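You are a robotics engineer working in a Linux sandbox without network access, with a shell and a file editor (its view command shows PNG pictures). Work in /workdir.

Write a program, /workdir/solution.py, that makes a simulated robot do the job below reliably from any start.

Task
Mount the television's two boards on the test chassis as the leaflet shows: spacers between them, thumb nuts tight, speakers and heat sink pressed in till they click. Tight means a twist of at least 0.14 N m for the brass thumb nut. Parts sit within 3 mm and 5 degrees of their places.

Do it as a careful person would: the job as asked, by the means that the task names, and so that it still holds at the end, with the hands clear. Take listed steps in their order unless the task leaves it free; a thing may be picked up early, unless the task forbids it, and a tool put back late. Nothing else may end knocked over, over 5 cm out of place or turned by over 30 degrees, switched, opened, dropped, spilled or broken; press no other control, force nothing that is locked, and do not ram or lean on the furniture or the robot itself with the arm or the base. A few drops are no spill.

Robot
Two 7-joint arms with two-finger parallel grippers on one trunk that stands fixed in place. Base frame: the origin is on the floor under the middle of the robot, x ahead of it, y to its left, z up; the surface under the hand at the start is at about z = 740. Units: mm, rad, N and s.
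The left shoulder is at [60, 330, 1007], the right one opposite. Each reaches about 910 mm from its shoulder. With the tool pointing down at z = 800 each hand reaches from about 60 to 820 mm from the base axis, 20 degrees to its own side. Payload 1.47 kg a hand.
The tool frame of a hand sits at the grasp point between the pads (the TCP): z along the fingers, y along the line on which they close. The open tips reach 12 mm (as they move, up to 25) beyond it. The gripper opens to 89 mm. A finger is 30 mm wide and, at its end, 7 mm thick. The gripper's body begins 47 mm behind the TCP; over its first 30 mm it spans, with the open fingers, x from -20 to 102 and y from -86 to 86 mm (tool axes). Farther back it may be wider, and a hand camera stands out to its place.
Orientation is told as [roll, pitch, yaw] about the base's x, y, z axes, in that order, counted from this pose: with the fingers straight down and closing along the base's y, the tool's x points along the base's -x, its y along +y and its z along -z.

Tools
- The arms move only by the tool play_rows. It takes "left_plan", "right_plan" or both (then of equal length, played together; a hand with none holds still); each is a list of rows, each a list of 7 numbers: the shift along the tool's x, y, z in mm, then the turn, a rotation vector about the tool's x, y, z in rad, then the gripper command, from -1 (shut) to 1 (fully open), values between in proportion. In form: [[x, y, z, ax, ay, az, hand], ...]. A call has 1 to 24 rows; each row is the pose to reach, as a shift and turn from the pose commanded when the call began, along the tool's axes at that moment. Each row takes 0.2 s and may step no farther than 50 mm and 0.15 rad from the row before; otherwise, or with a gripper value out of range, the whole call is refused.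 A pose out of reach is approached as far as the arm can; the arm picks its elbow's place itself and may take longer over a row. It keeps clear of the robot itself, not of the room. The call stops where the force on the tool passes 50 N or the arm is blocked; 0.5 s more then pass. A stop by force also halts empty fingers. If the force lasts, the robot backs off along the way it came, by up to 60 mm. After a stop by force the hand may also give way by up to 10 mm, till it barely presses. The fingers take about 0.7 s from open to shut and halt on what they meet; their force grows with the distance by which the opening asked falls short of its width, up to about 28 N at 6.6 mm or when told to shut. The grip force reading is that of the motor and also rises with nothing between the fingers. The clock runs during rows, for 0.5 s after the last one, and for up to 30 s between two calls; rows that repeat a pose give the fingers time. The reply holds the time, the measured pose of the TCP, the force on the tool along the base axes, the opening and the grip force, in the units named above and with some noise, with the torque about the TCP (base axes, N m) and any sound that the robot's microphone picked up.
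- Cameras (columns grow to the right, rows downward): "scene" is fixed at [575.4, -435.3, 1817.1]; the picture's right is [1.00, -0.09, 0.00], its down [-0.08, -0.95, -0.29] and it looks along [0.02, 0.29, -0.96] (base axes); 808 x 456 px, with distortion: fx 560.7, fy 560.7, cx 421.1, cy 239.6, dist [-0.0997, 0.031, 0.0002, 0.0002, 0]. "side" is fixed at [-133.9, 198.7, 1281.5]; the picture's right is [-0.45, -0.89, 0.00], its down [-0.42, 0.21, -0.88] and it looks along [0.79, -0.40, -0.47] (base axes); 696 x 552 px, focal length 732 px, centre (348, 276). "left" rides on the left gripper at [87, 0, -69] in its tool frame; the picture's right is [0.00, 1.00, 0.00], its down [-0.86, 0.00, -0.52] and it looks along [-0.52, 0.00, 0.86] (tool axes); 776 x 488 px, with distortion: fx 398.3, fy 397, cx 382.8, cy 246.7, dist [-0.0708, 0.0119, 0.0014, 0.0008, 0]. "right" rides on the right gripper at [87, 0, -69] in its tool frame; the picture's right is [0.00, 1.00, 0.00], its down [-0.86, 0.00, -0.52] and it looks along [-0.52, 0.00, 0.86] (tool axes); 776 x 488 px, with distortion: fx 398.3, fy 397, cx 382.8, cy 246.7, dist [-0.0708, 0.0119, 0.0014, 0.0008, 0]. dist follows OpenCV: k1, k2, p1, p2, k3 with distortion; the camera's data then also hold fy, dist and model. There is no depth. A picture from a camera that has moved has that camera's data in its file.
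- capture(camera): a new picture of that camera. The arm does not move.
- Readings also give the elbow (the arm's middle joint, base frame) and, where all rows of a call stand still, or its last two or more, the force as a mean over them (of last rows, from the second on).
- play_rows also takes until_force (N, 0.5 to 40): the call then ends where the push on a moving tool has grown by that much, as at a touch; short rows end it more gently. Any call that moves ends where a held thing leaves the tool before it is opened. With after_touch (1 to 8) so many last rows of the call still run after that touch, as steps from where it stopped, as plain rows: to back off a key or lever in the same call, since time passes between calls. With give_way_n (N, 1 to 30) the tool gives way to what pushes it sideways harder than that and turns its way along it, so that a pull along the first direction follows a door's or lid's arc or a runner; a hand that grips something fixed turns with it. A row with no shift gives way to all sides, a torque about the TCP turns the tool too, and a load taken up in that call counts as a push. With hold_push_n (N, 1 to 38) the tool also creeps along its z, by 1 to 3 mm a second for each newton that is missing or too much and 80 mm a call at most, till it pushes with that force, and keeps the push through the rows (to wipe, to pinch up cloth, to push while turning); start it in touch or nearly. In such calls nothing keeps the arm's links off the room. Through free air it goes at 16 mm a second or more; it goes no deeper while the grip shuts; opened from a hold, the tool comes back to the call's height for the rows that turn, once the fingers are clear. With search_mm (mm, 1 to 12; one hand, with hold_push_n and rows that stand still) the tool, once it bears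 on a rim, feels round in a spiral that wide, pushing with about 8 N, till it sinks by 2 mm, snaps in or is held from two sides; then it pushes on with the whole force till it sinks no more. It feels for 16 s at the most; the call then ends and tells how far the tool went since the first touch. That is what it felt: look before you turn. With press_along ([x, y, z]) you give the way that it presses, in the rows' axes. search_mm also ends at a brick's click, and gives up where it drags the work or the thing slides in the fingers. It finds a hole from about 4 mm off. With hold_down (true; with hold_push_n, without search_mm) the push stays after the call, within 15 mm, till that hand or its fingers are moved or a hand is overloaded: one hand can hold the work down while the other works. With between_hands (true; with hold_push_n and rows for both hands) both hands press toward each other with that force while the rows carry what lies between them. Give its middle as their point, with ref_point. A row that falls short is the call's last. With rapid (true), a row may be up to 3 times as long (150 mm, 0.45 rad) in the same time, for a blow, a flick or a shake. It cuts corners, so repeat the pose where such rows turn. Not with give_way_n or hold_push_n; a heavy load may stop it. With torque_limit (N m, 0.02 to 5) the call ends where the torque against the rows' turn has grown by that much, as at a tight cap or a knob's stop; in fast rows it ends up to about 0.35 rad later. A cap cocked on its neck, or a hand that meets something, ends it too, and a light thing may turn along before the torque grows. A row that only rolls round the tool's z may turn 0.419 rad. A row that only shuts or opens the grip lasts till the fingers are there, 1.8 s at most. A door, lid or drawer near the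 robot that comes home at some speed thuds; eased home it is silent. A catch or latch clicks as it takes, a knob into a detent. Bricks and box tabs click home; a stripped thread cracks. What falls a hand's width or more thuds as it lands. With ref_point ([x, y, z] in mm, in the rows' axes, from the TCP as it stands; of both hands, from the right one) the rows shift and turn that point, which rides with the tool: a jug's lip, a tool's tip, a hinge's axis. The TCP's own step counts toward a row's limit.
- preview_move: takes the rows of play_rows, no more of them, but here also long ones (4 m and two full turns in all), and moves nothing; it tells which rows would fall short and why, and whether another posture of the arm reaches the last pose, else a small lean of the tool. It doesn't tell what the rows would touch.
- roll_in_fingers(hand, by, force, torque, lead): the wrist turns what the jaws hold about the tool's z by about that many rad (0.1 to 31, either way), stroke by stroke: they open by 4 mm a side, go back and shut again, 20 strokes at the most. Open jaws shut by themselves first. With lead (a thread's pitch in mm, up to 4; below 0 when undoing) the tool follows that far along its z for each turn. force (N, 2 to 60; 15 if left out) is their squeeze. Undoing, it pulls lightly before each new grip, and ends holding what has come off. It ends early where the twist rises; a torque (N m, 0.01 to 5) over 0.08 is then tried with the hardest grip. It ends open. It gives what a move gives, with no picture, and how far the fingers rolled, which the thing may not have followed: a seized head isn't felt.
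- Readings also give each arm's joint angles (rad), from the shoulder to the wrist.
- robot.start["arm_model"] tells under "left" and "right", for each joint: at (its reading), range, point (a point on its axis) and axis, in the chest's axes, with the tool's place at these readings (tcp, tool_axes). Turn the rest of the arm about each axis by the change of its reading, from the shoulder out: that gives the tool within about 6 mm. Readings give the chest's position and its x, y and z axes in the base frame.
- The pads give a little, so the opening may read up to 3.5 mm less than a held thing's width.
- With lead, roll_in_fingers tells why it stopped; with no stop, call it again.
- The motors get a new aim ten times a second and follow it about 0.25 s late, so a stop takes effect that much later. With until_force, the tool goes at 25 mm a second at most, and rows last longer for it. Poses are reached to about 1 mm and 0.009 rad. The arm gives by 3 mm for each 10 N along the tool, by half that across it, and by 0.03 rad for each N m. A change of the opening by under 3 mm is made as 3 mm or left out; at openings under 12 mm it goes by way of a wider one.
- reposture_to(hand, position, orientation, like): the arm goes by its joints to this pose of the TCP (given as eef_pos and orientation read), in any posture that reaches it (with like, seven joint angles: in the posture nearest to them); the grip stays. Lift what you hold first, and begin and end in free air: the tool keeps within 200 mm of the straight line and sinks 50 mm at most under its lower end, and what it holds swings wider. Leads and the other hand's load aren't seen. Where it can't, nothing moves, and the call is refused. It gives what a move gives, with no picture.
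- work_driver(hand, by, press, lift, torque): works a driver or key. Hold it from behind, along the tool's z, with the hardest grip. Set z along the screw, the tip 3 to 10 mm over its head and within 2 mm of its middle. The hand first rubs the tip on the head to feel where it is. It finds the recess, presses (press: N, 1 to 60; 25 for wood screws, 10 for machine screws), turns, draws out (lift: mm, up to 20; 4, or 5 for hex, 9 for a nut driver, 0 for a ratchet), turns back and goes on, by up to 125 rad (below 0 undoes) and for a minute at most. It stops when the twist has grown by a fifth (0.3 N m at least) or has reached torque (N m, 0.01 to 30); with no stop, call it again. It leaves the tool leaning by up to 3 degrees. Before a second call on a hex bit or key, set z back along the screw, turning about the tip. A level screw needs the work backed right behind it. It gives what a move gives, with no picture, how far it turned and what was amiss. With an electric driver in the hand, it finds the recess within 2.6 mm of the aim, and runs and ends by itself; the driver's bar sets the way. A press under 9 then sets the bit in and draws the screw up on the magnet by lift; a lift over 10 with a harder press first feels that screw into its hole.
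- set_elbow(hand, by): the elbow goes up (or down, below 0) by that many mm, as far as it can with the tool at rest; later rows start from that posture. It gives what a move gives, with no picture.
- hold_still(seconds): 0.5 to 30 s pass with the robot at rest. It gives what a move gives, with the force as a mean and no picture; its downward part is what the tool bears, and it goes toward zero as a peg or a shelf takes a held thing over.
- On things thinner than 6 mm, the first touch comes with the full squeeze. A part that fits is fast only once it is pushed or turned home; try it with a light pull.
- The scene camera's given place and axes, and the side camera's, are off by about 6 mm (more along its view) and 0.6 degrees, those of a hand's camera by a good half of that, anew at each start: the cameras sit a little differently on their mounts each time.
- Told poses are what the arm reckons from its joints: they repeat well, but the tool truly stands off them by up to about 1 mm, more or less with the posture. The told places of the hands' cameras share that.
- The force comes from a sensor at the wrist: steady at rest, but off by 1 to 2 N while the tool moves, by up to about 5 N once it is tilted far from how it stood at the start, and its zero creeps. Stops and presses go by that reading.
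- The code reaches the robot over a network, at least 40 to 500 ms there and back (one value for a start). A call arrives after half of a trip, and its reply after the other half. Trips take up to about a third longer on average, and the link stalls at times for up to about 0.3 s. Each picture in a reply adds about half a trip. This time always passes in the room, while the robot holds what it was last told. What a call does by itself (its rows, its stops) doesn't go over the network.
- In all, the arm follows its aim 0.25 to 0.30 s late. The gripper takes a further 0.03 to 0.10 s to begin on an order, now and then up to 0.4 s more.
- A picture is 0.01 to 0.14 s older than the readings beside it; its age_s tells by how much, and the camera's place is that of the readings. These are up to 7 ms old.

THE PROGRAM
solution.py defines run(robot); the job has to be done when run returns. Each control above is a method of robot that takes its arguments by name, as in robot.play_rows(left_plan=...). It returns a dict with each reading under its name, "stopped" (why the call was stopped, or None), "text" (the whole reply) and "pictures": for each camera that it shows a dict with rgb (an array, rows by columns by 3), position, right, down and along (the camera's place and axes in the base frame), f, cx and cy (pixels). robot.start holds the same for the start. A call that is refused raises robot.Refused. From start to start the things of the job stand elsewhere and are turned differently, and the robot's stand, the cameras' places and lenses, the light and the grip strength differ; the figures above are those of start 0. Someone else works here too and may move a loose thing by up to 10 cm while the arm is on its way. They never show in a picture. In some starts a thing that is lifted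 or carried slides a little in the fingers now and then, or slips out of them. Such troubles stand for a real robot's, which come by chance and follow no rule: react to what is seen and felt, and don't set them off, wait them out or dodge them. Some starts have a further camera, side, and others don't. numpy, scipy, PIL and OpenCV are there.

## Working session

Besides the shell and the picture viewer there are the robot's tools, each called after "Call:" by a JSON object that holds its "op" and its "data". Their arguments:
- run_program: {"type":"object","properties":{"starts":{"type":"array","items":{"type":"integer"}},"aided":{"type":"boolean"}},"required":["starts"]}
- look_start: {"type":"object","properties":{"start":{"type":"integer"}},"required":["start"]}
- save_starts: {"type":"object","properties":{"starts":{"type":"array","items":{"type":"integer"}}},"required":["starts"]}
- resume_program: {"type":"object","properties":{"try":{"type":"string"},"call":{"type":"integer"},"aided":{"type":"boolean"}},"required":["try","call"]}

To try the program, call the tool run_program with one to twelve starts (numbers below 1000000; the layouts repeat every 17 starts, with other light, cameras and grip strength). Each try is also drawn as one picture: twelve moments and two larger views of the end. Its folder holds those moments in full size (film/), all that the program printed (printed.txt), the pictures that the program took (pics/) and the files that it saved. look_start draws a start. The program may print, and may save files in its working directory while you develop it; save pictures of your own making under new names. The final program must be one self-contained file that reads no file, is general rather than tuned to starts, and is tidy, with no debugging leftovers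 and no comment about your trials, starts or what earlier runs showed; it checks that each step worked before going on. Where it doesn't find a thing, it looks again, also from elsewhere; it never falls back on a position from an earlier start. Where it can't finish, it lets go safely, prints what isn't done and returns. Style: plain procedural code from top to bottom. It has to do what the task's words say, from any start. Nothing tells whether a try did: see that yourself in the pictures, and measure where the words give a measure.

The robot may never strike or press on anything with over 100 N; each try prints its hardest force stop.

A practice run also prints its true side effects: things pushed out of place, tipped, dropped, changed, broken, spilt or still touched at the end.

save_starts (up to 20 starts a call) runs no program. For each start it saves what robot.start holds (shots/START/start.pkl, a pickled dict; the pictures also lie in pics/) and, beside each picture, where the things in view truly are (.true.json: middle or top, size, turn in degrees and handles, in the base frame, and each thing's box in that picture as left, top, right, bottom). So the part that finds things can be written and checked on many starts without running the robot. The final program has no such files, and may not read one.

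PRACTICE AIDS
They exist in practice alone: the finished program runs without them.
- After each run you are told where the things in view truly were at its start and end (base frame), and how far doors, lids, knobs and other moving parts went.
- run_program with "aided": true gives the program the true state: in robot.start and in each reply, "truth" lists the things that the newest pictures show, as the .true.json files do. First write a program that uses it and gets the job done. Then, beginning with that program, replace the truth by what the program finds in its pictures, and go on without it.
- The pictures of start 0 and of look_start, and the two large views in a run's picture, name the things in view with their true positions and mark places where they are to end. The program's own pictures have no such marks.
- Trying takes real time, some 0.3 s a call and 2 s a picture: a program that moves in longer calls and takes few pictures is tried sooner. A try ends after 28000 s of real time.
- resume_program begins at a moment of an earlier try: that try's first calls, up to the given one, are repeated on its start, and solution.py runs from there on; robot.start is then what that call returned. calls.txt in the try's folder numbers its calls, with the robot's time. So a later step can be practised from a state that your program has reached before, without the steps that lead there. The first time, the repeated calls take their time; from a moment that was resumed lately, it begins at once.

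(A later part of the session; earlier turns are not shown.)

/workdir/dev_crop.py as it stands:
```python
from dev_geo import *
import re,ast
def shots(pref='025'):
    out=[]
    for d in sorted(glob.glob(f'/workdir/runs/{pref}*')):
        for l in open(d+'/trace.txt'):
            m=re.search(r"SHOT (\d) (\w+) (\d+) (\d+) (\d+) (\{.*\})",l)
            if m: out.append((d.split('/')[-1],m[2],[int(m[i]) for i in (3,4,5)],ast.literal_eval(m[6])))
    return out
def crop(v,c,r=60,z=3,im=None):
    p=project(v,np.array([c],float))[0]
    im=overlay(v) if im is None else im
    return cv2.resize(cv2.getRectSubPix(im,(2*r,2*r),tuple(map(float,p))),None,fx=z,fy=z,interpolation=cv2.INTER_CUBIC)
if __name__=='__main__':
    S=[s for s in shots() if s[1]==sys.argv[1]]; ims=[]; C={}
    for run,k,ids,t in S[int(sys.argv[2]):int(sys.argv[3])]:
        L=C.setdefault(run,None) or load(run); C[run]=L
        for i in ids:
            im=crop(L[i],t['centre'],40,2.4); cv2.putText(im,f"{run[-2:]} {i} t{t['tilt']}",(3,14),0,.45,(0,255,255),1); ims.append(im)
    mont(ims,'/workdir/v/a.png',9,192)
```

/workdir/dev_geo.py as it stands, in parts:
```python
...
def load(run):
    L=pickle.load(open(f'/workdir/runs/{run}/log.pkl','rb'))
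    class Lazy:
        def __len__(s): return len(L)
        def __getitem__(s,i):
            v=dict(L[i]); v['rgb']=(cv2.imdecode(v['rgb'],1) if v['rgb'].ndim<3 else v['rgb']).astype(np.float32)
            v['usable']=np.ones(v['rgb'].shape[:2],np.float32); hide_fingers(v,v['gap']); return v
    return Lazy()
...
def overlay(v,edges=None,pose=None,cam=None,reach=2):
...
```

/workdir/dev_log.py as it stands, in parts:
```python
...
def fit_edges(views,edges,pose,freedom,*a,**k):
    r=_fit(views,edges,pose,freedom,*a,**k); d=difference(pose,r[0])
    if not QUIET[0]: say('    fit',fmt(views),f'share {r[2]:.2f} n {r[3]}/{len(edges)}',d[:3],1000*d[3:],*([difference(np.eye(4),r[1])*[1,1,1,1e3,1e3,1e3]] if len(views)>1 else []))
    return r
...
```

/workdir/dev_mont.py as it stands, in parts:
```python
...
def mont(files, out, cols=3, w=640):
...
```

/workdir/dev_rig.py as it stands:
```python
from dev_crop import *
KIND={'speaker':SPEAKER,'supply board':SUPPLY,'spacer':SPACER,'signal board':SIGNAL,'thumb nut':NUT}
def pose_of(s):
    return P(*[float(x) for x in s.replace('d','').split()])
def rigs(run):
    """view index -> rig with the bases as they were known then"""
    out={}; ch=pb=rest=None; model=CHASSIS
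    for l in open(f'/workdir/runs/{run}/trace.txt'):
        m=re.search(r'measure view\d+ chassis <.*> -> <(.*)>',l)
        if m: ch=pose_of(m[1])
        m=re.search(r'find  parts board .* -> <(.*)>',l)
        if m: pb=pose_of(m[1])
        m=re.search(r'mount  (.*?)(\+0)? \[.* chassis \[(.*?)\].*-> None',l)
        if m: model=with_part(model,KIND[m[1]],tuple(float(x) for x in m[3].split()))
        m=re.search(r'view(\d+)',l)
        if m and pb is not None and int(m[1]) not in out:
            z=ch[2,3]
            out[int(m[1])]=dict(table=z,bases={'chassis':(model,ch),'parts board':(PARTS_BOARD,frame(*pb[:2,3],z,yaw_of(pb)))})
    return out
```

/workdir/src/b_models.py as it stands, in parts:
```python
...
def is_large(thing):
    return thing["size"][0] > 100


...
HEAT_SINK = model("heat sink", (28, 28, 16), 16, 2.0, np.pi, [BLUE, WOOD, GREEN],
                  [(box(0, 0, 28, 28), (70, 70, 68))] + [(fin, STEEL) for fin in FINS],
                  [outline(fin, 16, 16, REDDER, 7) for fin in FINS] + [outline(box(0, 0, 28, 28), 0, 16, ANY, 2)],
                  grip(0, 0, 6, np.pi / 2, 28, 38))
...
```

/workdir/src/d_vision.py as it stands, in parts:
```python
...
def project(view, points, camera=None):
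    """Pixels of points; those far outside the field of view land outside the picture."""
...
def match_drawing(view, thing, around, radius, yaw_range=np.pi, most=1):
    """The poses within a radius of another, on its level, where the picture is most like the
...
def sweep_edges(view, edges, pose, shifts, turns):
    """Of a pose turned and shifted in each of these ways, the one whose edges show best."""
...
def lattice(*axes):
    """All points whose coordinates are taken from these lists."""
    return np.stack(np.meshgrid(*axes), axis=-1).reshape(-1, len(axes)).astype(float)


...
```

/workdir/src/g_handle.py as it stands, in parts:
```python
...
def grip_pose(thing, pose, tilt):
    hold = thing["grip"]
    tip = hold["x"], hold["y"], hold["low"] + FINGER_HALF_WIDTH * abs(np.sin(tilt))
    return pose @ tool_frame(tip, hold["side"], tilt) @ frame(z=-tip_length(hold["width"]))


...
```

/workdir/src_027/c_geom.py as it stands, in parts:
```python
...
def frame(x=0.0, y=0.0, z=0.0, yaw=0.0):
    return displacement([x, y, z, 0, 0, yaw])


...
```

View /workdir/v/a.png

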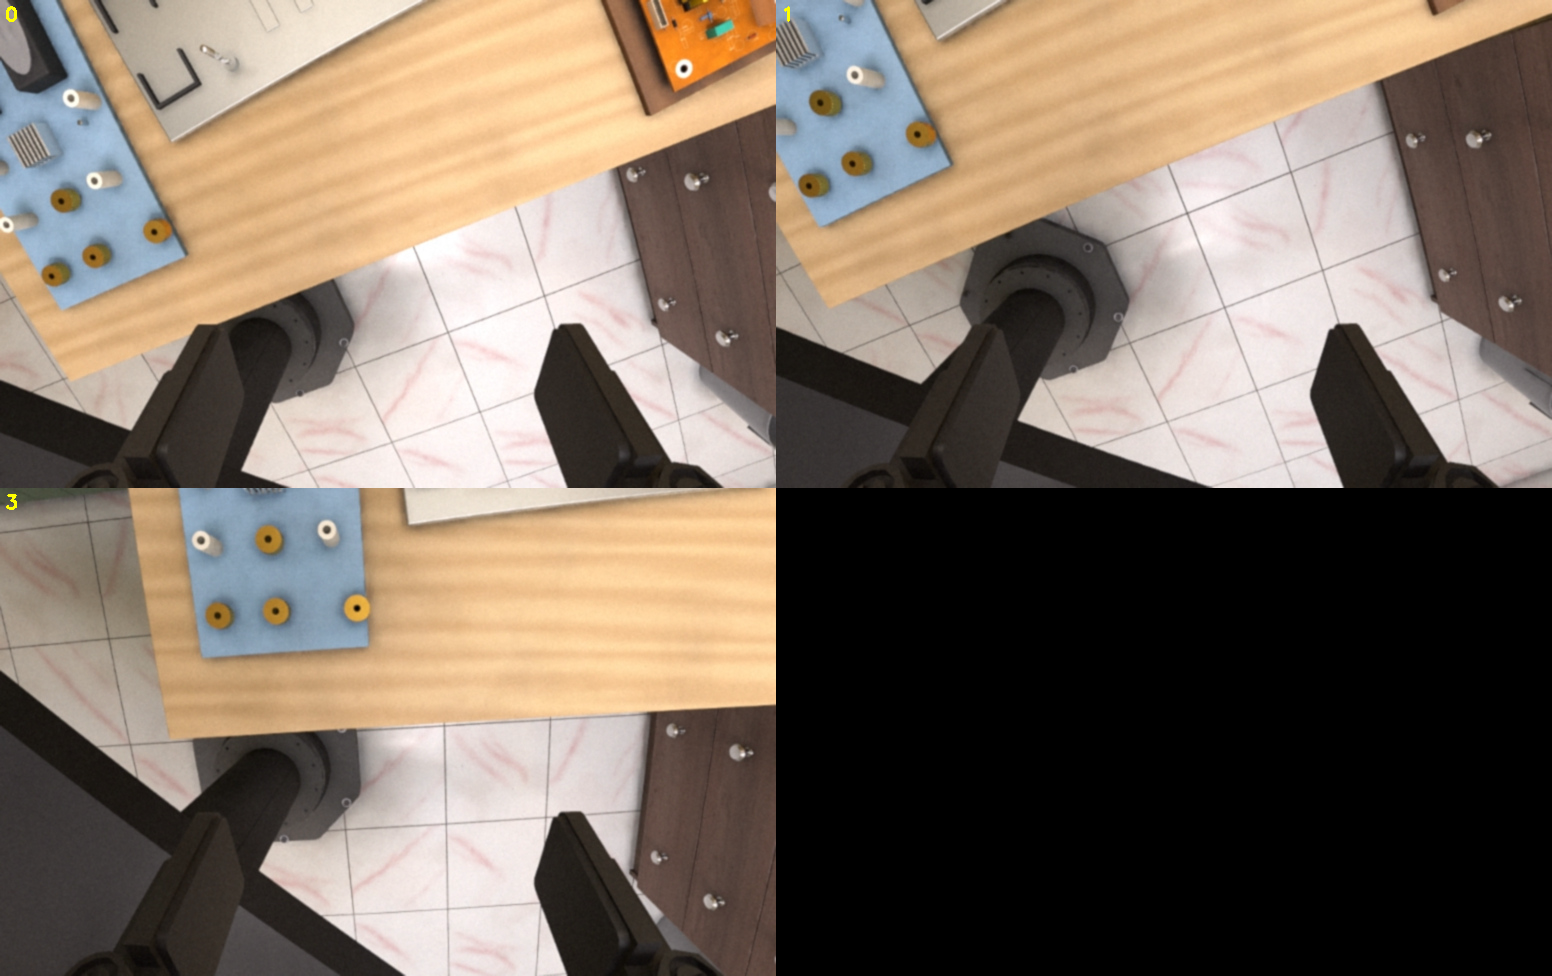

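```bash
cd /workdir && echo == 67; grep -n "mount  heat" runs/028_start67/trace.txt | head -1; awk '/mount  heat/{f=1} f' runs/028_start67/trace.txt | cut -c1-230 | head -50; echo == 69; tail -32 runs/028_start69/trace.txt | cut -c1-260
```

```text
== 67
754:[874.1 1257] mount  heat sink [<469.4 5.9 748.0 -46.3d>] signal board [4 28 4] 8 5 press_in ...
[874.1 1257] mount  heat sink [<469.4 5.9 748.0 -46.3d>] signal board [4 28 4] 8 5 press_in ...
[874.1 1257] take_hold  heat sink [<469.4 5.9 748.0 -46.3d>] <686.9 -151.1 790.0 -48.7d> ...
[877.9 1260] find_part  heat sink [<469.4 5.9 748.0 -46.3d>] ...
[880.7 1274]   match_drawing view89 heat sink <469.4 5.9 748.0 -46.3d> 130 -> [[0.76998365 <483.8 19.8 748.0 -46.3d>] [0.3549378 <483.4 128.7 748.0 43.7d>] [0.34831062 <381.5 -33.9 748.0 -46.3d>] [0.32380113 <582.5 4.2 748.0 -136.
[880.7 1274]     fit [view89] share 0.99 n 125/126 [0.1 0.  0. ] [0.  0.  0.1]
[880.7 1274]   measure view89 heat sink <483.8 19.8 748.0 -46.3d> -> <483.9 19.7 748.0 -46.2d>
[880.7 1274]   find_part  heat sink [<469.4 5.9 748.0 -46.3d>] -> [heat sink <483.9 19.7 748.0 -46.2d>]
[880.7 1276]   match_drawing view89 speaker+0 <483.9 19.7 748.0 -46.2d> 95.00 -> [[0.47351378 <560.8 -21.5 748.0 -50.2d>] [0.4655371 <529.8 -48.4 748.0 -46.2d>] [0.36562136 <507.4 -69.9 748.0 -46.2d>]]
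[880.7 1276]   match_drawing view89 spacer <483.9 19.7 748.0 -46.2d> 63.00 -> [[0.5123448 <481.5 -40.0 748.0 -46.2d>] [0.5083132 <424.8 19.3 748.0 -46.2d>] [0.41647565 <510.9 -8.4 748.0 -46.2d>]]
[880.7 1276]   match_drawing view89 thumb nut <483.9 19.7 748.0 -46.2d> 60.00 -> [[0.32776204 <456.3 50.5 748.0 -46.2d>] [0.31574973 <475.4 20.9 748.0 -46.2d>] [0.31423587 <513.0 -9.7 748.0 -46.2d>]]
[880.7 1279]   match_drawing view89 heat sink <483.9 19.7 748.0 -46.2d> 64.00 -> [[0.77309823 <483.9 19.7 748.0 -46.2d>]]
[880.7 1280]   match_drawing view89 spacer~ <483.9 19.7 748.0 -46.2d> 63.00 -> [[0.4846144 <436.2 58.0 748.0 -46.2d>] [0.4800232 <443.9 65.4 748.0 -46.2d>] [0.47377938 <450.6 72.8 748.0 -46.2d>]]
[880.7 1283]   roomiest_grips  heat sink <483.9 19.7 748.0 -46.2d> -> [[heat sink <483.9 19.7 748.0 -46.2d>] [heat sink! <483.9 19.7 748.0 -46.2d>]]
[901.8 1299]       cmd play_rows {'until_force': 6} [484.3, 19.2, 823.8] [0.6, 0.3, -0.1] 38.5 []
[901.8 1301]     fit [view90] share 0.71 n 90/126 [-0.2  0.1  0. ] [ 0.  0. -3.]
[901.8 1301]   measure view90 heat sink <483.9 19.7 748.0 -46.2d> -> <483.8 19.9 748.0 -46.4d>
[906.8 1305]       cmd play_rows {'until_force': 6} [483.8, 19.9, 778.3] [0.5, 0.0, -0.5] 38.5 []
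[908.0 1306]   close_on  heat sink <483.8 19.9 748.0 -46.4d> 0.00 -> True
[908.0 1306]   take_hold  heat sink [<469.4 5.9 748.0 -46.3d>] <686.9 -151.1 790.0 -48.7d> -> None
[909.7 1308] set_in  signal board [4 28 5] 8 ...
[914.5 1316]     fit [view91] share 0.74 n 75/126 [0.3 0.6 0.9] [-0. -0. -0.]
[914.5 1316]   inhand heat sink view91 [  1.8   0.6 -10.1] [-0.  0.  0.]
[914.5 1317]     fit [view91] share 0.90 n 324/387 [-0.2 -0.1  0. ] [0.  0.  0.3]
[914.5 1317]   measure view91 signal board <663.2 -166.6 785.0 -48.7d> -> <663.0 -166.5 785.0 -48.7d>
[917.8 1320]       cmd play_rows {'until_force': 6} [685.6, -150.0, 843.5] [-0.1, 0.0, -0.4] 27.9 []
[920.1 1324]       cmd play_rows {'until_force': 5} [684.7, -149.7, 836.3] [0.6, -0.1, -0.7] 27.9 []
[922.5 1327]       cmd play_rows {'until_force': 3} [685.2, -150.0, 831.2] [0.5, 0.0, -0.7] 27.9 []
[922.5 1327]   lower  signal board 8 -> False
[924.4 1329]       cmd play_rows {'until_force': 3} [685.5, -150.0, 827.4] [0.5, 0.0, -0.9] 27.9 []
[924.4 1329]   lower  signal board 5 -> False
[924.4 1329]   set_in  signal board [4 28 5] 8 -> False
[924.4 1329] set_in  signal board [4 28 5] 8 ...
[925.7 1333]     fit [view92] share 0.74 n 75/126 [-0.   0.2  0.2] [ 0. -0. -0.]
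[925.7 1333]   inhand heat sink view92 [-0.   0.2  0.2] [-0. -0. -0.]
[925.7 1334]     fit [view92] share 0.89 n 325/387 [-0.3  0.1  0. ] [ 0.   0.  -0.1]
[925.7 1334]   measure view92 signal board <663.0 -166.5 785.0 -48.7d> -> <662.9 -166.2 785.0 -48.7d>
[928.6 1337]       cmd play_rows {'until_force': 6} [684.7, -149.3, 843.4] [0.4, 0.0, -0.6] 27.9 []
[931.0 1341]       cmd play_rows {'until_force': 5} [685.1, -150.7, 837.0] [0.8, 0.0, -0.7] 27.9 []
[933.8 1344]       cmd play_rows {'until_force': 3} [685.0, -150.7, 830.5] [0.3, 0.1, -0.8] 27.9 []
[933.8 1344]   lower  signal board 8 -> False
[935.6 1346]       cmd play_rows {'until_force': 3} [684.9, -150.8, 828.0] [0.5, 0.0, -0.6] 27.9 []
[935.6 1346]   lower  signal board 5 -> False
[935.6 1346]   set_in  signal board [4 28 5] 8 -> False
[935.6 1346] put_back  ...
[945.9 1359]       cmd play_rows {'until_force': 4} [483.4, 20.5, 778.5] [0.2, -0.5, 0.6] 27.9 []
[949.0 1362]   put_back  -> None
[949.0 1362] find  signal board [<662.9 -166.2 785.0 -48.7d>] ...
[951.7 1371]   match_drawing view93 signal board <662.9 -166.2 785.0 -48.7d> 260 -> [[0.7016403 <661.4 -167.5 785.0 -48.7d>]]
[951.7 1371]     fit [view93] share 0.83 n 320/387 [ 0.  -0.4 -1. ] [0.  0.  0.1]
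[951.7 1371]   measure view93 signal board <661.4 -167.5 785.0 -48.7d> -> <662.9 -166.3 784.0 -48.7d>
== 69
[515.8 660]   close_on  spacer~ <386.4 135.2 748.5 -65.1d> -0.20 -> True
[515.8 660]   take_hold  spacer [<402.0 145.4 748.5 0.0d> <403.5 84.2 748.5 -46.9d>] <646.0 -128.9 759.5 -38.8d> -> None
[517.3 662] stand_up  ...
[527.8 673]       cmd play_rows {'until_force': 5} [523.2, 130.9, 788.3] [1.7, 0.2, -0.7] 11.9 []
[531.7 678]       cmd play_rows {'until_force': 3} [523.3, 130.8, 776.4] [2.1, 0.3, 0.3] 11.9 ['stopped in row 16 (right hand): TOUCH']
[534.6 681]   stand_up  -> <538.5 144.7 748.5 -46.9d>
[534.6 684]     fit [view50] share 0.90 n 60/632 [-0.1  0.5  0. ] [0.  0.  5.8]
[534.6 684]   measure view50 chassis <619.3 -47.2 740.5 -38.8d> -> <621.5 -46.5 740.5 -38.4d>
[534.6 684]     fit [view50] share 0.00 n 0/52 [-0.  0.  0.] [ 0.  0. -0.]
[534.6 684]   measure view50 spacer <648.7 -128.1 759.5 -38.4d> -> None
[542.3 689]       miss 10 <621.6 -137.3 886.9 18.9d> [ 1.2 -1.7 -0.4] [-3.8 -1.  -6. ] [0.681, 1.112, -1.07, 0.888, -2.159, -1.332, 2.723]
[544.0 690]       miss 1 <621.6 -137.3 886.9 18.9d> [ 0.3  2.  -0.3] [2.2 2.  3.8] [0.681, 1.101, -1.068, 0.915, -2.155, -1.323, 2.712]
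[545.0 694]     fit [view51] share 0.64 n 353/632 [-0.  -0.7  0. ] [0.  0.  0.4]
[545.0 694]   measure view51 chassis <619.3 -47.2 740.5 -38.8d> -> <618.7 -46.7 740.5 -38.7d>
[545.0 694]     fit [view51] share 0.65 n 34/52 [0.2 0.7 0. ] [ 0.  0. -0.]
[545.0 694]   measure view51 spacer <645.5 -128.4 759.5 -38.7d> -> <649.2 -127.3 759.5 -38.7d>
[549.4 697]       cmd play_rows {} [630.3, -148.7, 886.0] [0.9, 0.7, -0.8] 24.0 ['right hand out of reach, approached as far as the arm can: row 6 (row 6: joint 6 at its end (1 is at the shoulder); short by 3.0 mm and 0.052 rad)']
[549.4 697]       miss 8 <637.4 -153.3 886.9 70.5d> [ 1.7 -8.2  1.3] [-57.7 -12.5 273.7] [0.401, 1.257, -0.995, 0.438, -2.07, -1.513, 2.229]
[550.7 698]       cmd play_rows {} [629.5, -151.2, 886.0] [1.0, 0.2, -0.5] 24.0 ['right hand out of reach, approached as far as the arm can: row 2 (row 2: joint 6 at its end (1 is at the shoulder); short by 5.0 mm and 0.087 rad)']
[550.7 698]       miss 3 <637.4 -153.3 886.9 70.5d> [-0.9 -8.1  0.7] [-39.4  -8.3 183.3] [0.456, 1.325, -1.405, 0.515, -1.665, -1.611, 2.056]
[551.6 698]       cmd play_rows {} [629.3, -150.6, 885.8] [0.5, 0.1, -0.6] 24.0 ['right hand out of reach, approached as far as the arm can: row 1 (row 1: joint 6 at its end (1 is at the shoulder); short by 4.0 mm and 0.07 rad)']
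[551.6 698]       miss 2 <637.4 -153.3 886.9 70.5d> [-0.4 -8.5  1. ] [-36.1  -6.2 165.7] [0.445, 1.328, -1.401, 0.496, -1.662, -1.614, 2.047]
[552.6 699]       cmd play_rows {} [629.2, -151.8, 885.9] [0.5, 0.4, -0.8] 24.0 ['right hand out of reach, approached as far as the arm can: row 1 (row 1: joint 6 at its end (1 is at the shoulder); short by 5.0 mm and 0.07 rad)']
[552.6 699]       miss 2 <637.4 -153.3 886.9 70.5d> [-1.5 -8.2  0.7] [-34.4  -5.4 147. ] [0.436, 1.328, -1.4, 0.483, -1.66, -1.616, 2.033]
[553.5 700]       cmd play_rows {} [627.6, -151.6, 894.8] [0.4, 0.6, -1.0] 24.0 ['right hand out of reach, approached as far as the arm can: row 1 (row 1: joint 6 at its end (1 is at the shoulder); short by 9.0 mm and 0.0 rad)']
[553.5 700]       miss 3 <629.2 -151.8 940.5 61.9d> [-9.4 -1.7 44.7] [-0.4  1.   2. ] [0.433, 1.316, -1.403, 0.473, -1.662, -1.63, 2.042]
[554.5 701]       cmd play_rows {} [627.0, -152.5, 902.4] [0.3, 0.1, -0.5] 24.0 ['right hand out of reach, approached as far as the arm can: row 1 (row 1: joint 6 at its end (1 is at the shoulder); short by 8.0 mm and 0.0 rad)']
[554.5 701]       miss 3 <629.2 -151.8 940.5 61.9d> [-9.  -1.8 37. ] [-4.4  4.   2. ] [0.428, 1.306, -1.408, 0.464, -1.66, -1.639, 2.049]
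[555.5 701]       cmd play_rows {} [625.8, -151.9, 905.6] [0.2, 0.3, -0.7] 24.0 ['right hand out of reach, approached as far as the arm can: row 1 (row 1: joint 6 at its end (1 is at the shoulder); short by 16.0 mm and 0.0 rad)']
[555.5 701]       miss 2 <629.2 -151.8 940.5 61.9d> [-8.4 -3.1 33.9] [-4.  4.  0.] [0.414, 1.304, -1.405, 0.429, -1.658, -1.646, 2.066]
[556.4 702]       cmd play_rows {} [625.5, -152.8, 908.8] [0.4, 0.7, -0.8] 24.0 ['right hand out of reach, approached as far as the arm can: row 1 (row 1: joint 6 at its end (1 is at the shoulder); short by 14.0 mm and 0.0 rad)']
[556.4 702]       miss 2 <629.2 -151.8 940.5 61.9d> [-8.7 -2.9 30.6] [-4.  4.  0.] [0.415, 1.299, -1.407, 0.438, -1.66, -1.649, 2.061]
```

```bash
cd /workdir && grep -h "inhand heat" runs/02[3-8]*/trace.txt | cut -c1-100 | awk '{$1="";$2="";print}' | head -70; cat > t.py <<'EOF'
from dev_rig import *
L=load('028_start67'); v=L[91]; v0=L[90]
held=np.linalg.inv(grip_pose(HEAT_SINK,P(0,0,0),0))
print(held)
ims=[]
for dz in (0,-10.1):
    pose=v['tool']@held@frame(1.8*(dz<0),0.6*(dz<0),dz)
    ims.append(crop(v,pose[:3,3]+[0,0,10],90,4,overlay(v,HEAT_SINK['edges'],pose)))
ims.append(crop(v,pose[:3,3]+[0,0,10],90,4))
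mont(ims,'/workdir/v/a.png',3,640)
EOF
python3 t.py
```

```text
  inhand heat sink view67 [-0.1 -0.1 -0.7] [-0. 0. 0.]
  inhand heat sink view67 [ 0.9 -0.3 0.4] [ 0. -0. 0.]
  inhand heat sink view69 [ 0.4 0. -1. ] [ 0. 0. -0.]
  inhand heat sink view71 [ 0.9 -0.4 -0.7] [-0. 0. 0.]
  inhand heat sink view69 [ 0.3 0.4 -0.6] [ 0. 0. -0.]
  inhand heat sink view67 [ 1. -0.3 1.4] [-0. -0. 0.]
  inhand heat sink view67 [-0.6 -1. -0.1] [ 0. -0. 0.]
  inhand heat sink view65 [ 0.3 0. -0.3] [ 0. -0. -0.]
  inhand heat sink view69 [ 0.6 -0.1 0.4] [ 0. -0. -0.]
  inhand heat sink view67 [-0.3 -0.1 -0.1] [ 0. 0. -0.]
  inhand heat sink view73 [0.2 0.2 0.6] [ 0. -0. 0.]
  inhand heat sink view118 [-0.7 0.4 -0.5] [0. 0. 0.]
  inhand heat sink view83 [-0.9 0.4 -2.1] [ 0. 0. -0.]
  inhand heat sink view90 [-0.5 -0.5 -0.5] [-0. 0. -0.]
  inhand heat sink view91 [ 1.8 0.6 -10.1] [-0. 0. 0.]
  inhand heat sink view92 [-0. 0.2 0.2] [-0. -0. -0.]
[[ 0.    1.    0.    0.  ]
 [ 1.   -0.    0.    0.  ]
 [-0.   -0.   -1.   30.55]
 [ 0.    0.    0.    1.  ]]
```

View /workdir/v/a.png

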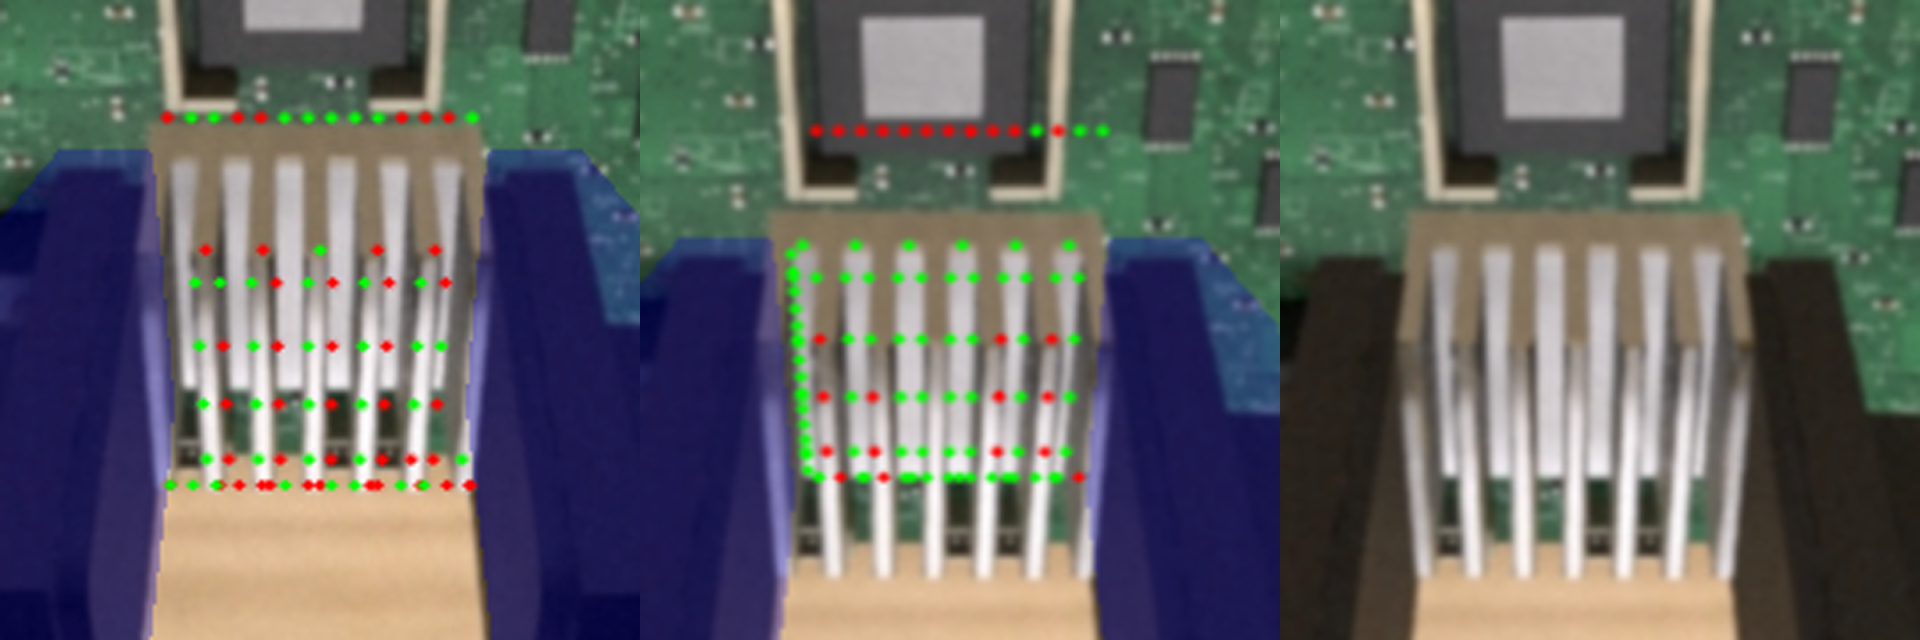

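```bash
cd /workdir && awk '/mount  heat/{f=1} f' runs/028_start67/trace.txt | grep -v match_drawing | cut -c1-200 | sed -n 44,100p
```

```text
[951.7 1371]   find  signal board [<662.9 -166.2 785.0 -48.7d>] -> <662.9 -166.3 784.0 -48.7d>
[951.7 1377]     fit [view94] share 0.73 n 377/513 [-0.1 -0.1  0. ] [ 0.  0. -0.]
[951.7 1377]   measure view94 signal board <662.9 -166.3 785.0 -48.7d> -> <662.8 -166.3 785.0 -48.7d>
[951.7 1377]     fit [view94] share 0.62 n 78/126 [ 0.9 -0.2  0. ] [ 0.   0.  -1.3]
[951.7 1377]   measure view94 heat sink <686.4 -150.8 790.0 -48.7d> -> <687.6 -151.7 790.0 -48.8d>
[951.7 1377]   sits  heat sink signal board [4 28 5] -> True
[951.7 1377] press_in  heat sink signal board [4 28 4] ...
[951.7 1380]     fit [view95] share 0.81 n 315/387 [ 0. -0.  0.] [0. 0. 0.]
[951.7 1380]   measure view95 signal board <662.8 -166.3 785.0 -48.7d> -> <662.8 -166.3 785.0 -48.7d>
[963.5 1384]       miss 6 <686.4 -150.8 865.0 41.3d> [ 1.3 -0.2 -1.2] [-3.   2.   0.2] [0.737, 0.855, -0.724, 1.269, 0.56, 1.215, -0.723]
[965.4 1385]       miss 1 <686.4 -150.8 865.0 41.3d> [-0.9  0.   1.3] [-3.   2.   0.2] [0.74, 0.852, -0.724, 1.285, 0.562, 1.204, -0.728]
[970.0 1390]       cmd play_rows {'until_force': 4} [686.6, -151.1, 826.1] [0.2, 0.2, -0.3] 14.1 []
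[971.2 1391]   press_in  heat sink signal board [4 28 4] -> False
[971.2 1391] take_hold  heat sink [<686.4 -150.8 789.0 -48.7d> <469.4 5.9 748.0 -46.3d>] <686.4 -150.8 790.0 -48.7d> ...
[972.5 1392] find_part  heat sink [<686.4 -150.8 789.0 -48.7d> <469.4 5.9 748.0 -46.3d>] ...
[974.4 1402]     fit [view96] share 0.64 n 81/126 [-0.6 -0.2  0. ] [0.  0.  1.8]
[974.4 1402]   measure view96 heat sink <690.5 -151.1 787.0 41.3d> -> <683.4 -150.3 787.0 41.4d>
[974.4 1402]   find_part  heat sink [<686.4 -150.8 789.0 -48.7d> <469.4 5.9 748.0 -46.3d>] -> [heat sink <683.4 -150.3 787.0 -138.6d>]
[974.4 1409]   roomiest_grips  heat sink <683.4 -150.3 787.0 -138.6d> -> [[heat sink <683.4 -150.3 787.0 -138.6d>] [heat sink! <683.4 -150.3 787.0 -138.6d>]]
[991.7 1421]       cmd play_rows {'until_force': 6} [682.9, -150.0, 862.4] [0.1, 0.5, -0.1] 38.1 []
[991.7 1423]     fit [view97] share 0.42 n 53/126 [0.5 0.1 0. ] [ 0.   0.  -5.3]
[991.7 1423]   measure view97 heat sink <683.4 -150.3 787.0 -138.6d> -> None
[991.7 1424]   measure_freely [view96 view97] heat sink <683.4 -150.3 787.0 -138.6d> -> None
[991.7 1424] find_part  heat sink [<683.4 -150.3 787.0 -138.6d> <686.4 -150.8 789.0 -48.7d> <469.4 5.9 748.0 -46.3d>] ...
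[997.3 1439]     fit [view98] share 0.63 n 79/126 [0.1 0.1 0. ] [0.  0.  1.7]
[997.3 1439]   measure view98 heat sink <690.4 -150.7 787.0 131.4d> -> <683.4 -150.3 787.0 131.5d>
[997.3 1439]   find_part  heat sink [<683.4 -150.3 787.0 -138.6d> <686.4 -150.8 789.0 -48.7d> <469.4 5.9 748.0 -46.3d>] -> [heat sink <683.4 -150.3 787.0 -48.5d>]
[997.3 1448]   roomiest_grips  heat sink <683.4 -150.3 787.0 -48.5d> -> [[heat sink <683.4 -150.3 787.0 -48.5d>] [heat sink! <683.4 -150.3 787.0 -48.5d>]]
[1018.4 1464]       cmd play_rows {'until_force': 6} [683.1, -150.4, 862.3] [0.5, 0.4, -0.3] 38.1 []
[1018.4 1466]     fit [view99] share 0.47 n 59/126 [ 0.5 -0.2  0. ] [ 0.   0.  -5.7]
[1018.4 1466]   measure view99 heat sink <683.4 -150.3 787.0 -48.5d> -> None
[1018.4 1469]   measure_freely [view98 view99] heat sink <683.4 -150.3 787.0 -48.5d> -> None
[1018.4 1469] find_part  heat sink [<683.4 -150.3 787.0 -48.5d> <683.4 -150.3 787.0 -138.6d> <686.4 -150.8 789.0 -48.7d> <469.4 5.9 748.0 -46.3d>] ...
[1023.5 1484]     fit [view100] share 0.64 n 81/126 [-0.3  0.1  0. ] [ 0.   0.  -0.4]
[1023.5 1484]   measure view100 heat sink <690.8 -151.1 787.0 41.5d> -> <683.6 -149.8 787.0 41.5d>
[1023.5 1484]   find_part  heat sink [<683.4 -150.3 787.0 -48.5d> <683.4 -150.3 787.0 -138.6d> <686.4 -150.8 789.0 -48.7d> <469.4 5.9 748.0 -46.3d>] -> [heat sink <683.6 -149.8 787.0 -138.5d>]
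[1023.5 1491]   roomiest_grips  heat sink <683.6 -149.8 787.0 -138.5d> -> [[heat sink <683.6 -149.8 787.0 -138.5d>] [heat sink! <683.6 -149.8 787.0 -138.5d>]]
[1042.1 1507]       cmd play_rows {'until_force': 6} [683.7, -149.0, 862.4] [0.3, 0.3, -0.6] 38.1 []
[1042.1 1509]     fit [view101] share 0.39 n 49/126 [0.3 0.9 0. ] [ 0.   0.  -2.1]
[1042.1 1509]   measure view101 heat sink <683.6 -149.8 787.0 -138.5d> -> None
[1042.1 1510]   measure_freely [view100 view101] heat sink <683.6 -149.8 787.0 -138.5d> -> None
[1042.1 1510] find_part  heat sink [<683.6 -149.8 787.0 -138.5d> <683.4 -150.3 787.0 -48.5d> <683.4 -150.3 787.0 -138.6d> <686.4 -150.8 789.0 -48.7d>] ...
[1047.8 1517]       miss 10 <641.0 -162.1 946.3 16.1d> [ 0.2 -1.5  0.9] [-1.6 -5.  -1.4] [1.169, 0.471, -1.019, 1.829, 0.565, 0.817, -0.363]
[1048.8 1518]       miss 1 <641.0 -162.1 946.3 16.1d> [ 1.3  0.9 -0.9] [-0.4 -7.   1.4] [1.166, 0.471, -1.021, 1.824, 0.564, 0.824, -0.363]
[1048.8 1529]     fit [view102] share 0.64 n 81/126 [0.3 0.2 0. ] [ 0.   0.  -5.1]
[1048.8 1529]   measure view102 heat sink <690.7 -150.3 787.0 131.5d> -> <686.6 -153.4 787.0 131.2d>
[1048.8 1529]   find_part  heat sink [<683.6 -149.8 787.0 -138.5d> <683.4 -150.3 787.0 -48.5d> <683.4 -150.3 787.0 -138.6d> <686.4 -150.8 789.0 -48.7d>] -> [heat sink <686.6 -153.4 787.0 -48.8d>]
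[1048.8 1538]   roomiest_grips  heat sink <686.6 -153.4 787.0 -48.8d> -> [[heat sink <686.6 -153.4 787.0 -48.8d>] [heat sink! <686.6 -153.4 787.0 -48.8d>]]
[1070.2 1554]       cmd play_rows {'until_force': 6} [686.9, -153.4, 862.6] [0.3, 0.1, -0.6] 38.1 []
[1070.2 1556]     fit [view103] share 0.41 n 52/126 [0.6 0.2 0. ] [0. 0. 0.]
[1070.2 1556]   measure view103 heat sink <686.6 -153.4 787.0 -48.8d> -> None
[1070.2 1557]   measure_freely [view102 view103] heat sink <686.6 -153.4 787.0 -48.8d> -> None
[1070.2 1557] find_part  heat sink [<686.6 -153.4 787.0 -48.8d> <683.6 -149.8 787.0 -138.5d> <683.4 -150.3 787.0 -48.5d> <683.4 -150.3 787.0 -138.6d>] ...
[1075.4 1570]     fit [view104] share 0.64 n 81/126 [-0.1  0.2  0. ] [0.  0.  3.4]
[1075.4 1570]   measure view104 heat sink <690.6 -151.9 787.0 41.2d> -> <683.5 -150.4 787.0 41.4d>
[1075.4 1570]   find_part  heat sink [<686.6 -153.4 787.0 -48.8d> <683.6 -149.8 787.0 -138.5d> <683.4 -150.3 787.0 -48.5d> <683.4 -150.3 787.0 -138.6d>] -> [heat sink <683.5 -150.4 787.0 -138.6d>]
[1075.4 1576]   roomiest_grips  heat sink <683.5 -150.4 787.0 -138.6d> -> [[heat sink <683.5 -150.4 787.0 -138.6d>] [heat sink! <683.5 -150.4 787.0 -138.6d>]]
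```

```bash
cd /workdir && cat > t.py <<'EOF'
from dev_rig import *
K=dict(KIND,**{'heat sink':HEAT_SINK})
import collections
res=collections.defaultdict(list)
def stats(v,thing,pose):
    m=match_drawing(v,thing,pose,4,0.1)
    like=float(m[0][0]) if m else 0.0
    steps=np.linspace(-2.5,2.5,21)
    p=sweep_edges(v,thing['edges'],pose,lattice(steps,steps,[0]),[[0,0,0]])
    _,_,share,count=fit_edges([v],thing['edges'],p,[2,2,0,0,0,.05*bool(thing['turn'])],(4,2,2))
    return round(like,2),round(share,2)
for d in sorted(glob.glob('runs/024*'))[:8]+sorted(glob.glob('runs/028*')):
    run=d.split('/')[-1]; L=load(run); lines=open(d+'/trace.txt').read().split('\n')
    for i,l in enumerate(lines):
        m=re.search(r'  sits  (.*?)(\+0)? (chassis|signal board) \[(.*?)\] -> True',l)
        if m:
            mm=re.search(r'measure view(\d+) .* <(.*)> -> <(.*)>',lines[i-1]); t=K[m[1]]
            if is_large(t): continue
            v=L[int(mm[1])]; pose=pose_of(mm[2])
            res[m[1],'pos'].append(stats(v,t,pose))
        m=re.search(r'inhand (.*?) view(\d+)',l)
        if m and not is_large(K[m[1]]):
            # the seat is still empty in this view
            prev=[x for x in lines[:i] if 'set_in' in x][-1]; seat=[float(x) for x in re.search(r'\[([-\d\. ]+)\] \d+ \.\.\.',prev)[1].split()]
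            mm=re.search(r'-> <(.*)>',lines[i+2])
            if mm:
                v=L[int(m[2])]; res[m[1],'neg'].append(stats(v,K[m[1]],pose_of(mm[1])@frame(*seat)))
for k in sorted(res):
    a=np.array(res[k]); print(k,len(a),'like',np.percentile(a[:,0],[0,5,50,95,100]),'share',np.percentile(a[:,1],[0,5,50,95,100]))
print(res['heat sink','pos'])
EOF
python3 t.py; grep -h "match_drawing view.* heat sink .* 130" runs/02[4-8]*/trace.txt | sed 's/.*-> \[\[//' | cut -c1-5 | sort | tr '\n' ' '
```

```text
('heat sink', 'neg') 11 like [0. 0. 0. 0. 0.] share [0.31 0.31 0.43 0.47 0.48]
('heat sink', 'pos') 11 like [0.36 0.38 0.55 0.63 0.63] share [0.6  0.6  0.8  0.94 0.95]
('spacer', 'neg') 58 like [0.   0.   0.33 0.39 0.4 ] share [0.21 0.25 0.35 0.42 0.46]
('spacer', 'pos') 60 like [0.42 0.43 0.68 0.77 0.82] share [0.63 0.67 0.85 0.9  0.94]
('speaker', 'neg') 31 like [0.   0.   0.   0.   0.32] share [0.   0.03 0.06 0.11 0.11]
('speaker', 'pos') 32 like [0.59 0.6  0.66 0.72 0.74] share [0.69 0.87 0.97 1.   1.  ]
('thumb nut', 'neg') 50 like [0.   0.   0.   0.31 0.33] share [0.25 0.32 0.41 0.5  0.56]
('thumb nut', 'pos') 53 like [0.   0.   0.44 0.75 0.82] share [0.49 0.85 0.94 1.   1.  ]
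[(0.51, 0.77), (0.56, 0.87), (0.55, 0.82), (0.63, 0.94), (0.63, 0.95), (0.57, 0.8), (0.58, 0.84), (0.55, 0.72), (0.36, 0.6), (0.52, 0.8), (0.39, 0.6)]
0.420 0.424 0.424 0.424 0.426 0.426 0.427 0.428 0.429 0.429 0.429 0.429 0.430 0.432 0.432 0.433 0.433 0.433 0.435 0.436 0.469 0.667 0.673 0.678 0.687 0.690 0.693 0.697 0.703 0.717 0.724 0.731 0.733 0.733 0.738 0.741 0.743 0.749 0.755 0.758 0.759 0.769 0.784 0.791 0.792 0.792 0.798 0.848 
```

```bash
cd /workdir && for k in "supply board" "signal board" "thumb nut"; do echo $k; grep -h -B2 "  sits  $k .*True" runs/02[4-8]*/trace.txt | grep -o "share [0-9.]*" | cut -c7- | sort | head -12 | tr '\n' ' '; echo; done; cat > t.py <<'EOF'
from dev_rig import *
L=load('028_start67')
print(match_drawing(L[94],HEAT_SINK,P(686.4,-150.8,790,-48.7),4,.1))
L=load('028_start72'); R=rigs('028_start72')
import re
ids=[int(m) for m in re.findall(r'match_drawing view(\d+) spacer~ .* 130',open('runs/028_start72/trace.txt').read())]
c=np.array([531,34,777.]); ims=[]
for i in ids:
    p=project(L[i],c[None])[0]
    if 20<p[0]<756 and 20<p[1]<400: ims.append(crop(L[i],c,60,3)); print(i)
mont(ims,'/workdir/v/a.png',4,360)
EOF
python3 t.py; python3 dev_ev2.py 028_start61 170 | tail -22
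```

```text
supply board
0.94 0.94 0.95 0.95 0.95 0.95 0.95 0.95 0.95 0.95 0.95 0.95 
signal board
0.88 0.93 0.94 0.94 0.94 0.94 0.94 0.95 0.95 0.95 0.95 0.95 
thumb nut
0.56 0.58 0.83 0.86 0.89 0.89 0.90 0.92 0.92 0.92 0.92 0.92 
[(np.float32(0.3860975), array([[   0.66,    0.75,    0.  ,  688.1 ],
       [  -0.75,    0.66,    0.  , -151.97],
       [   0.  ,    0.  ,    1.  ,  790.  ],
       [   0.  ,    0.  ,    0.  ,    1.  ]]))]
55
56
57
61
62
67
69
72
73
028_start61 
  164:INJECT speaker <606.5 69.1 864.4 46.1d> 174:sits=False 230:found[speaker+0 <676 79 760 -50d>] 291:sits=True 
  764:SLIP 774:sits=False 779:found[nut <439 -12 747 -
```

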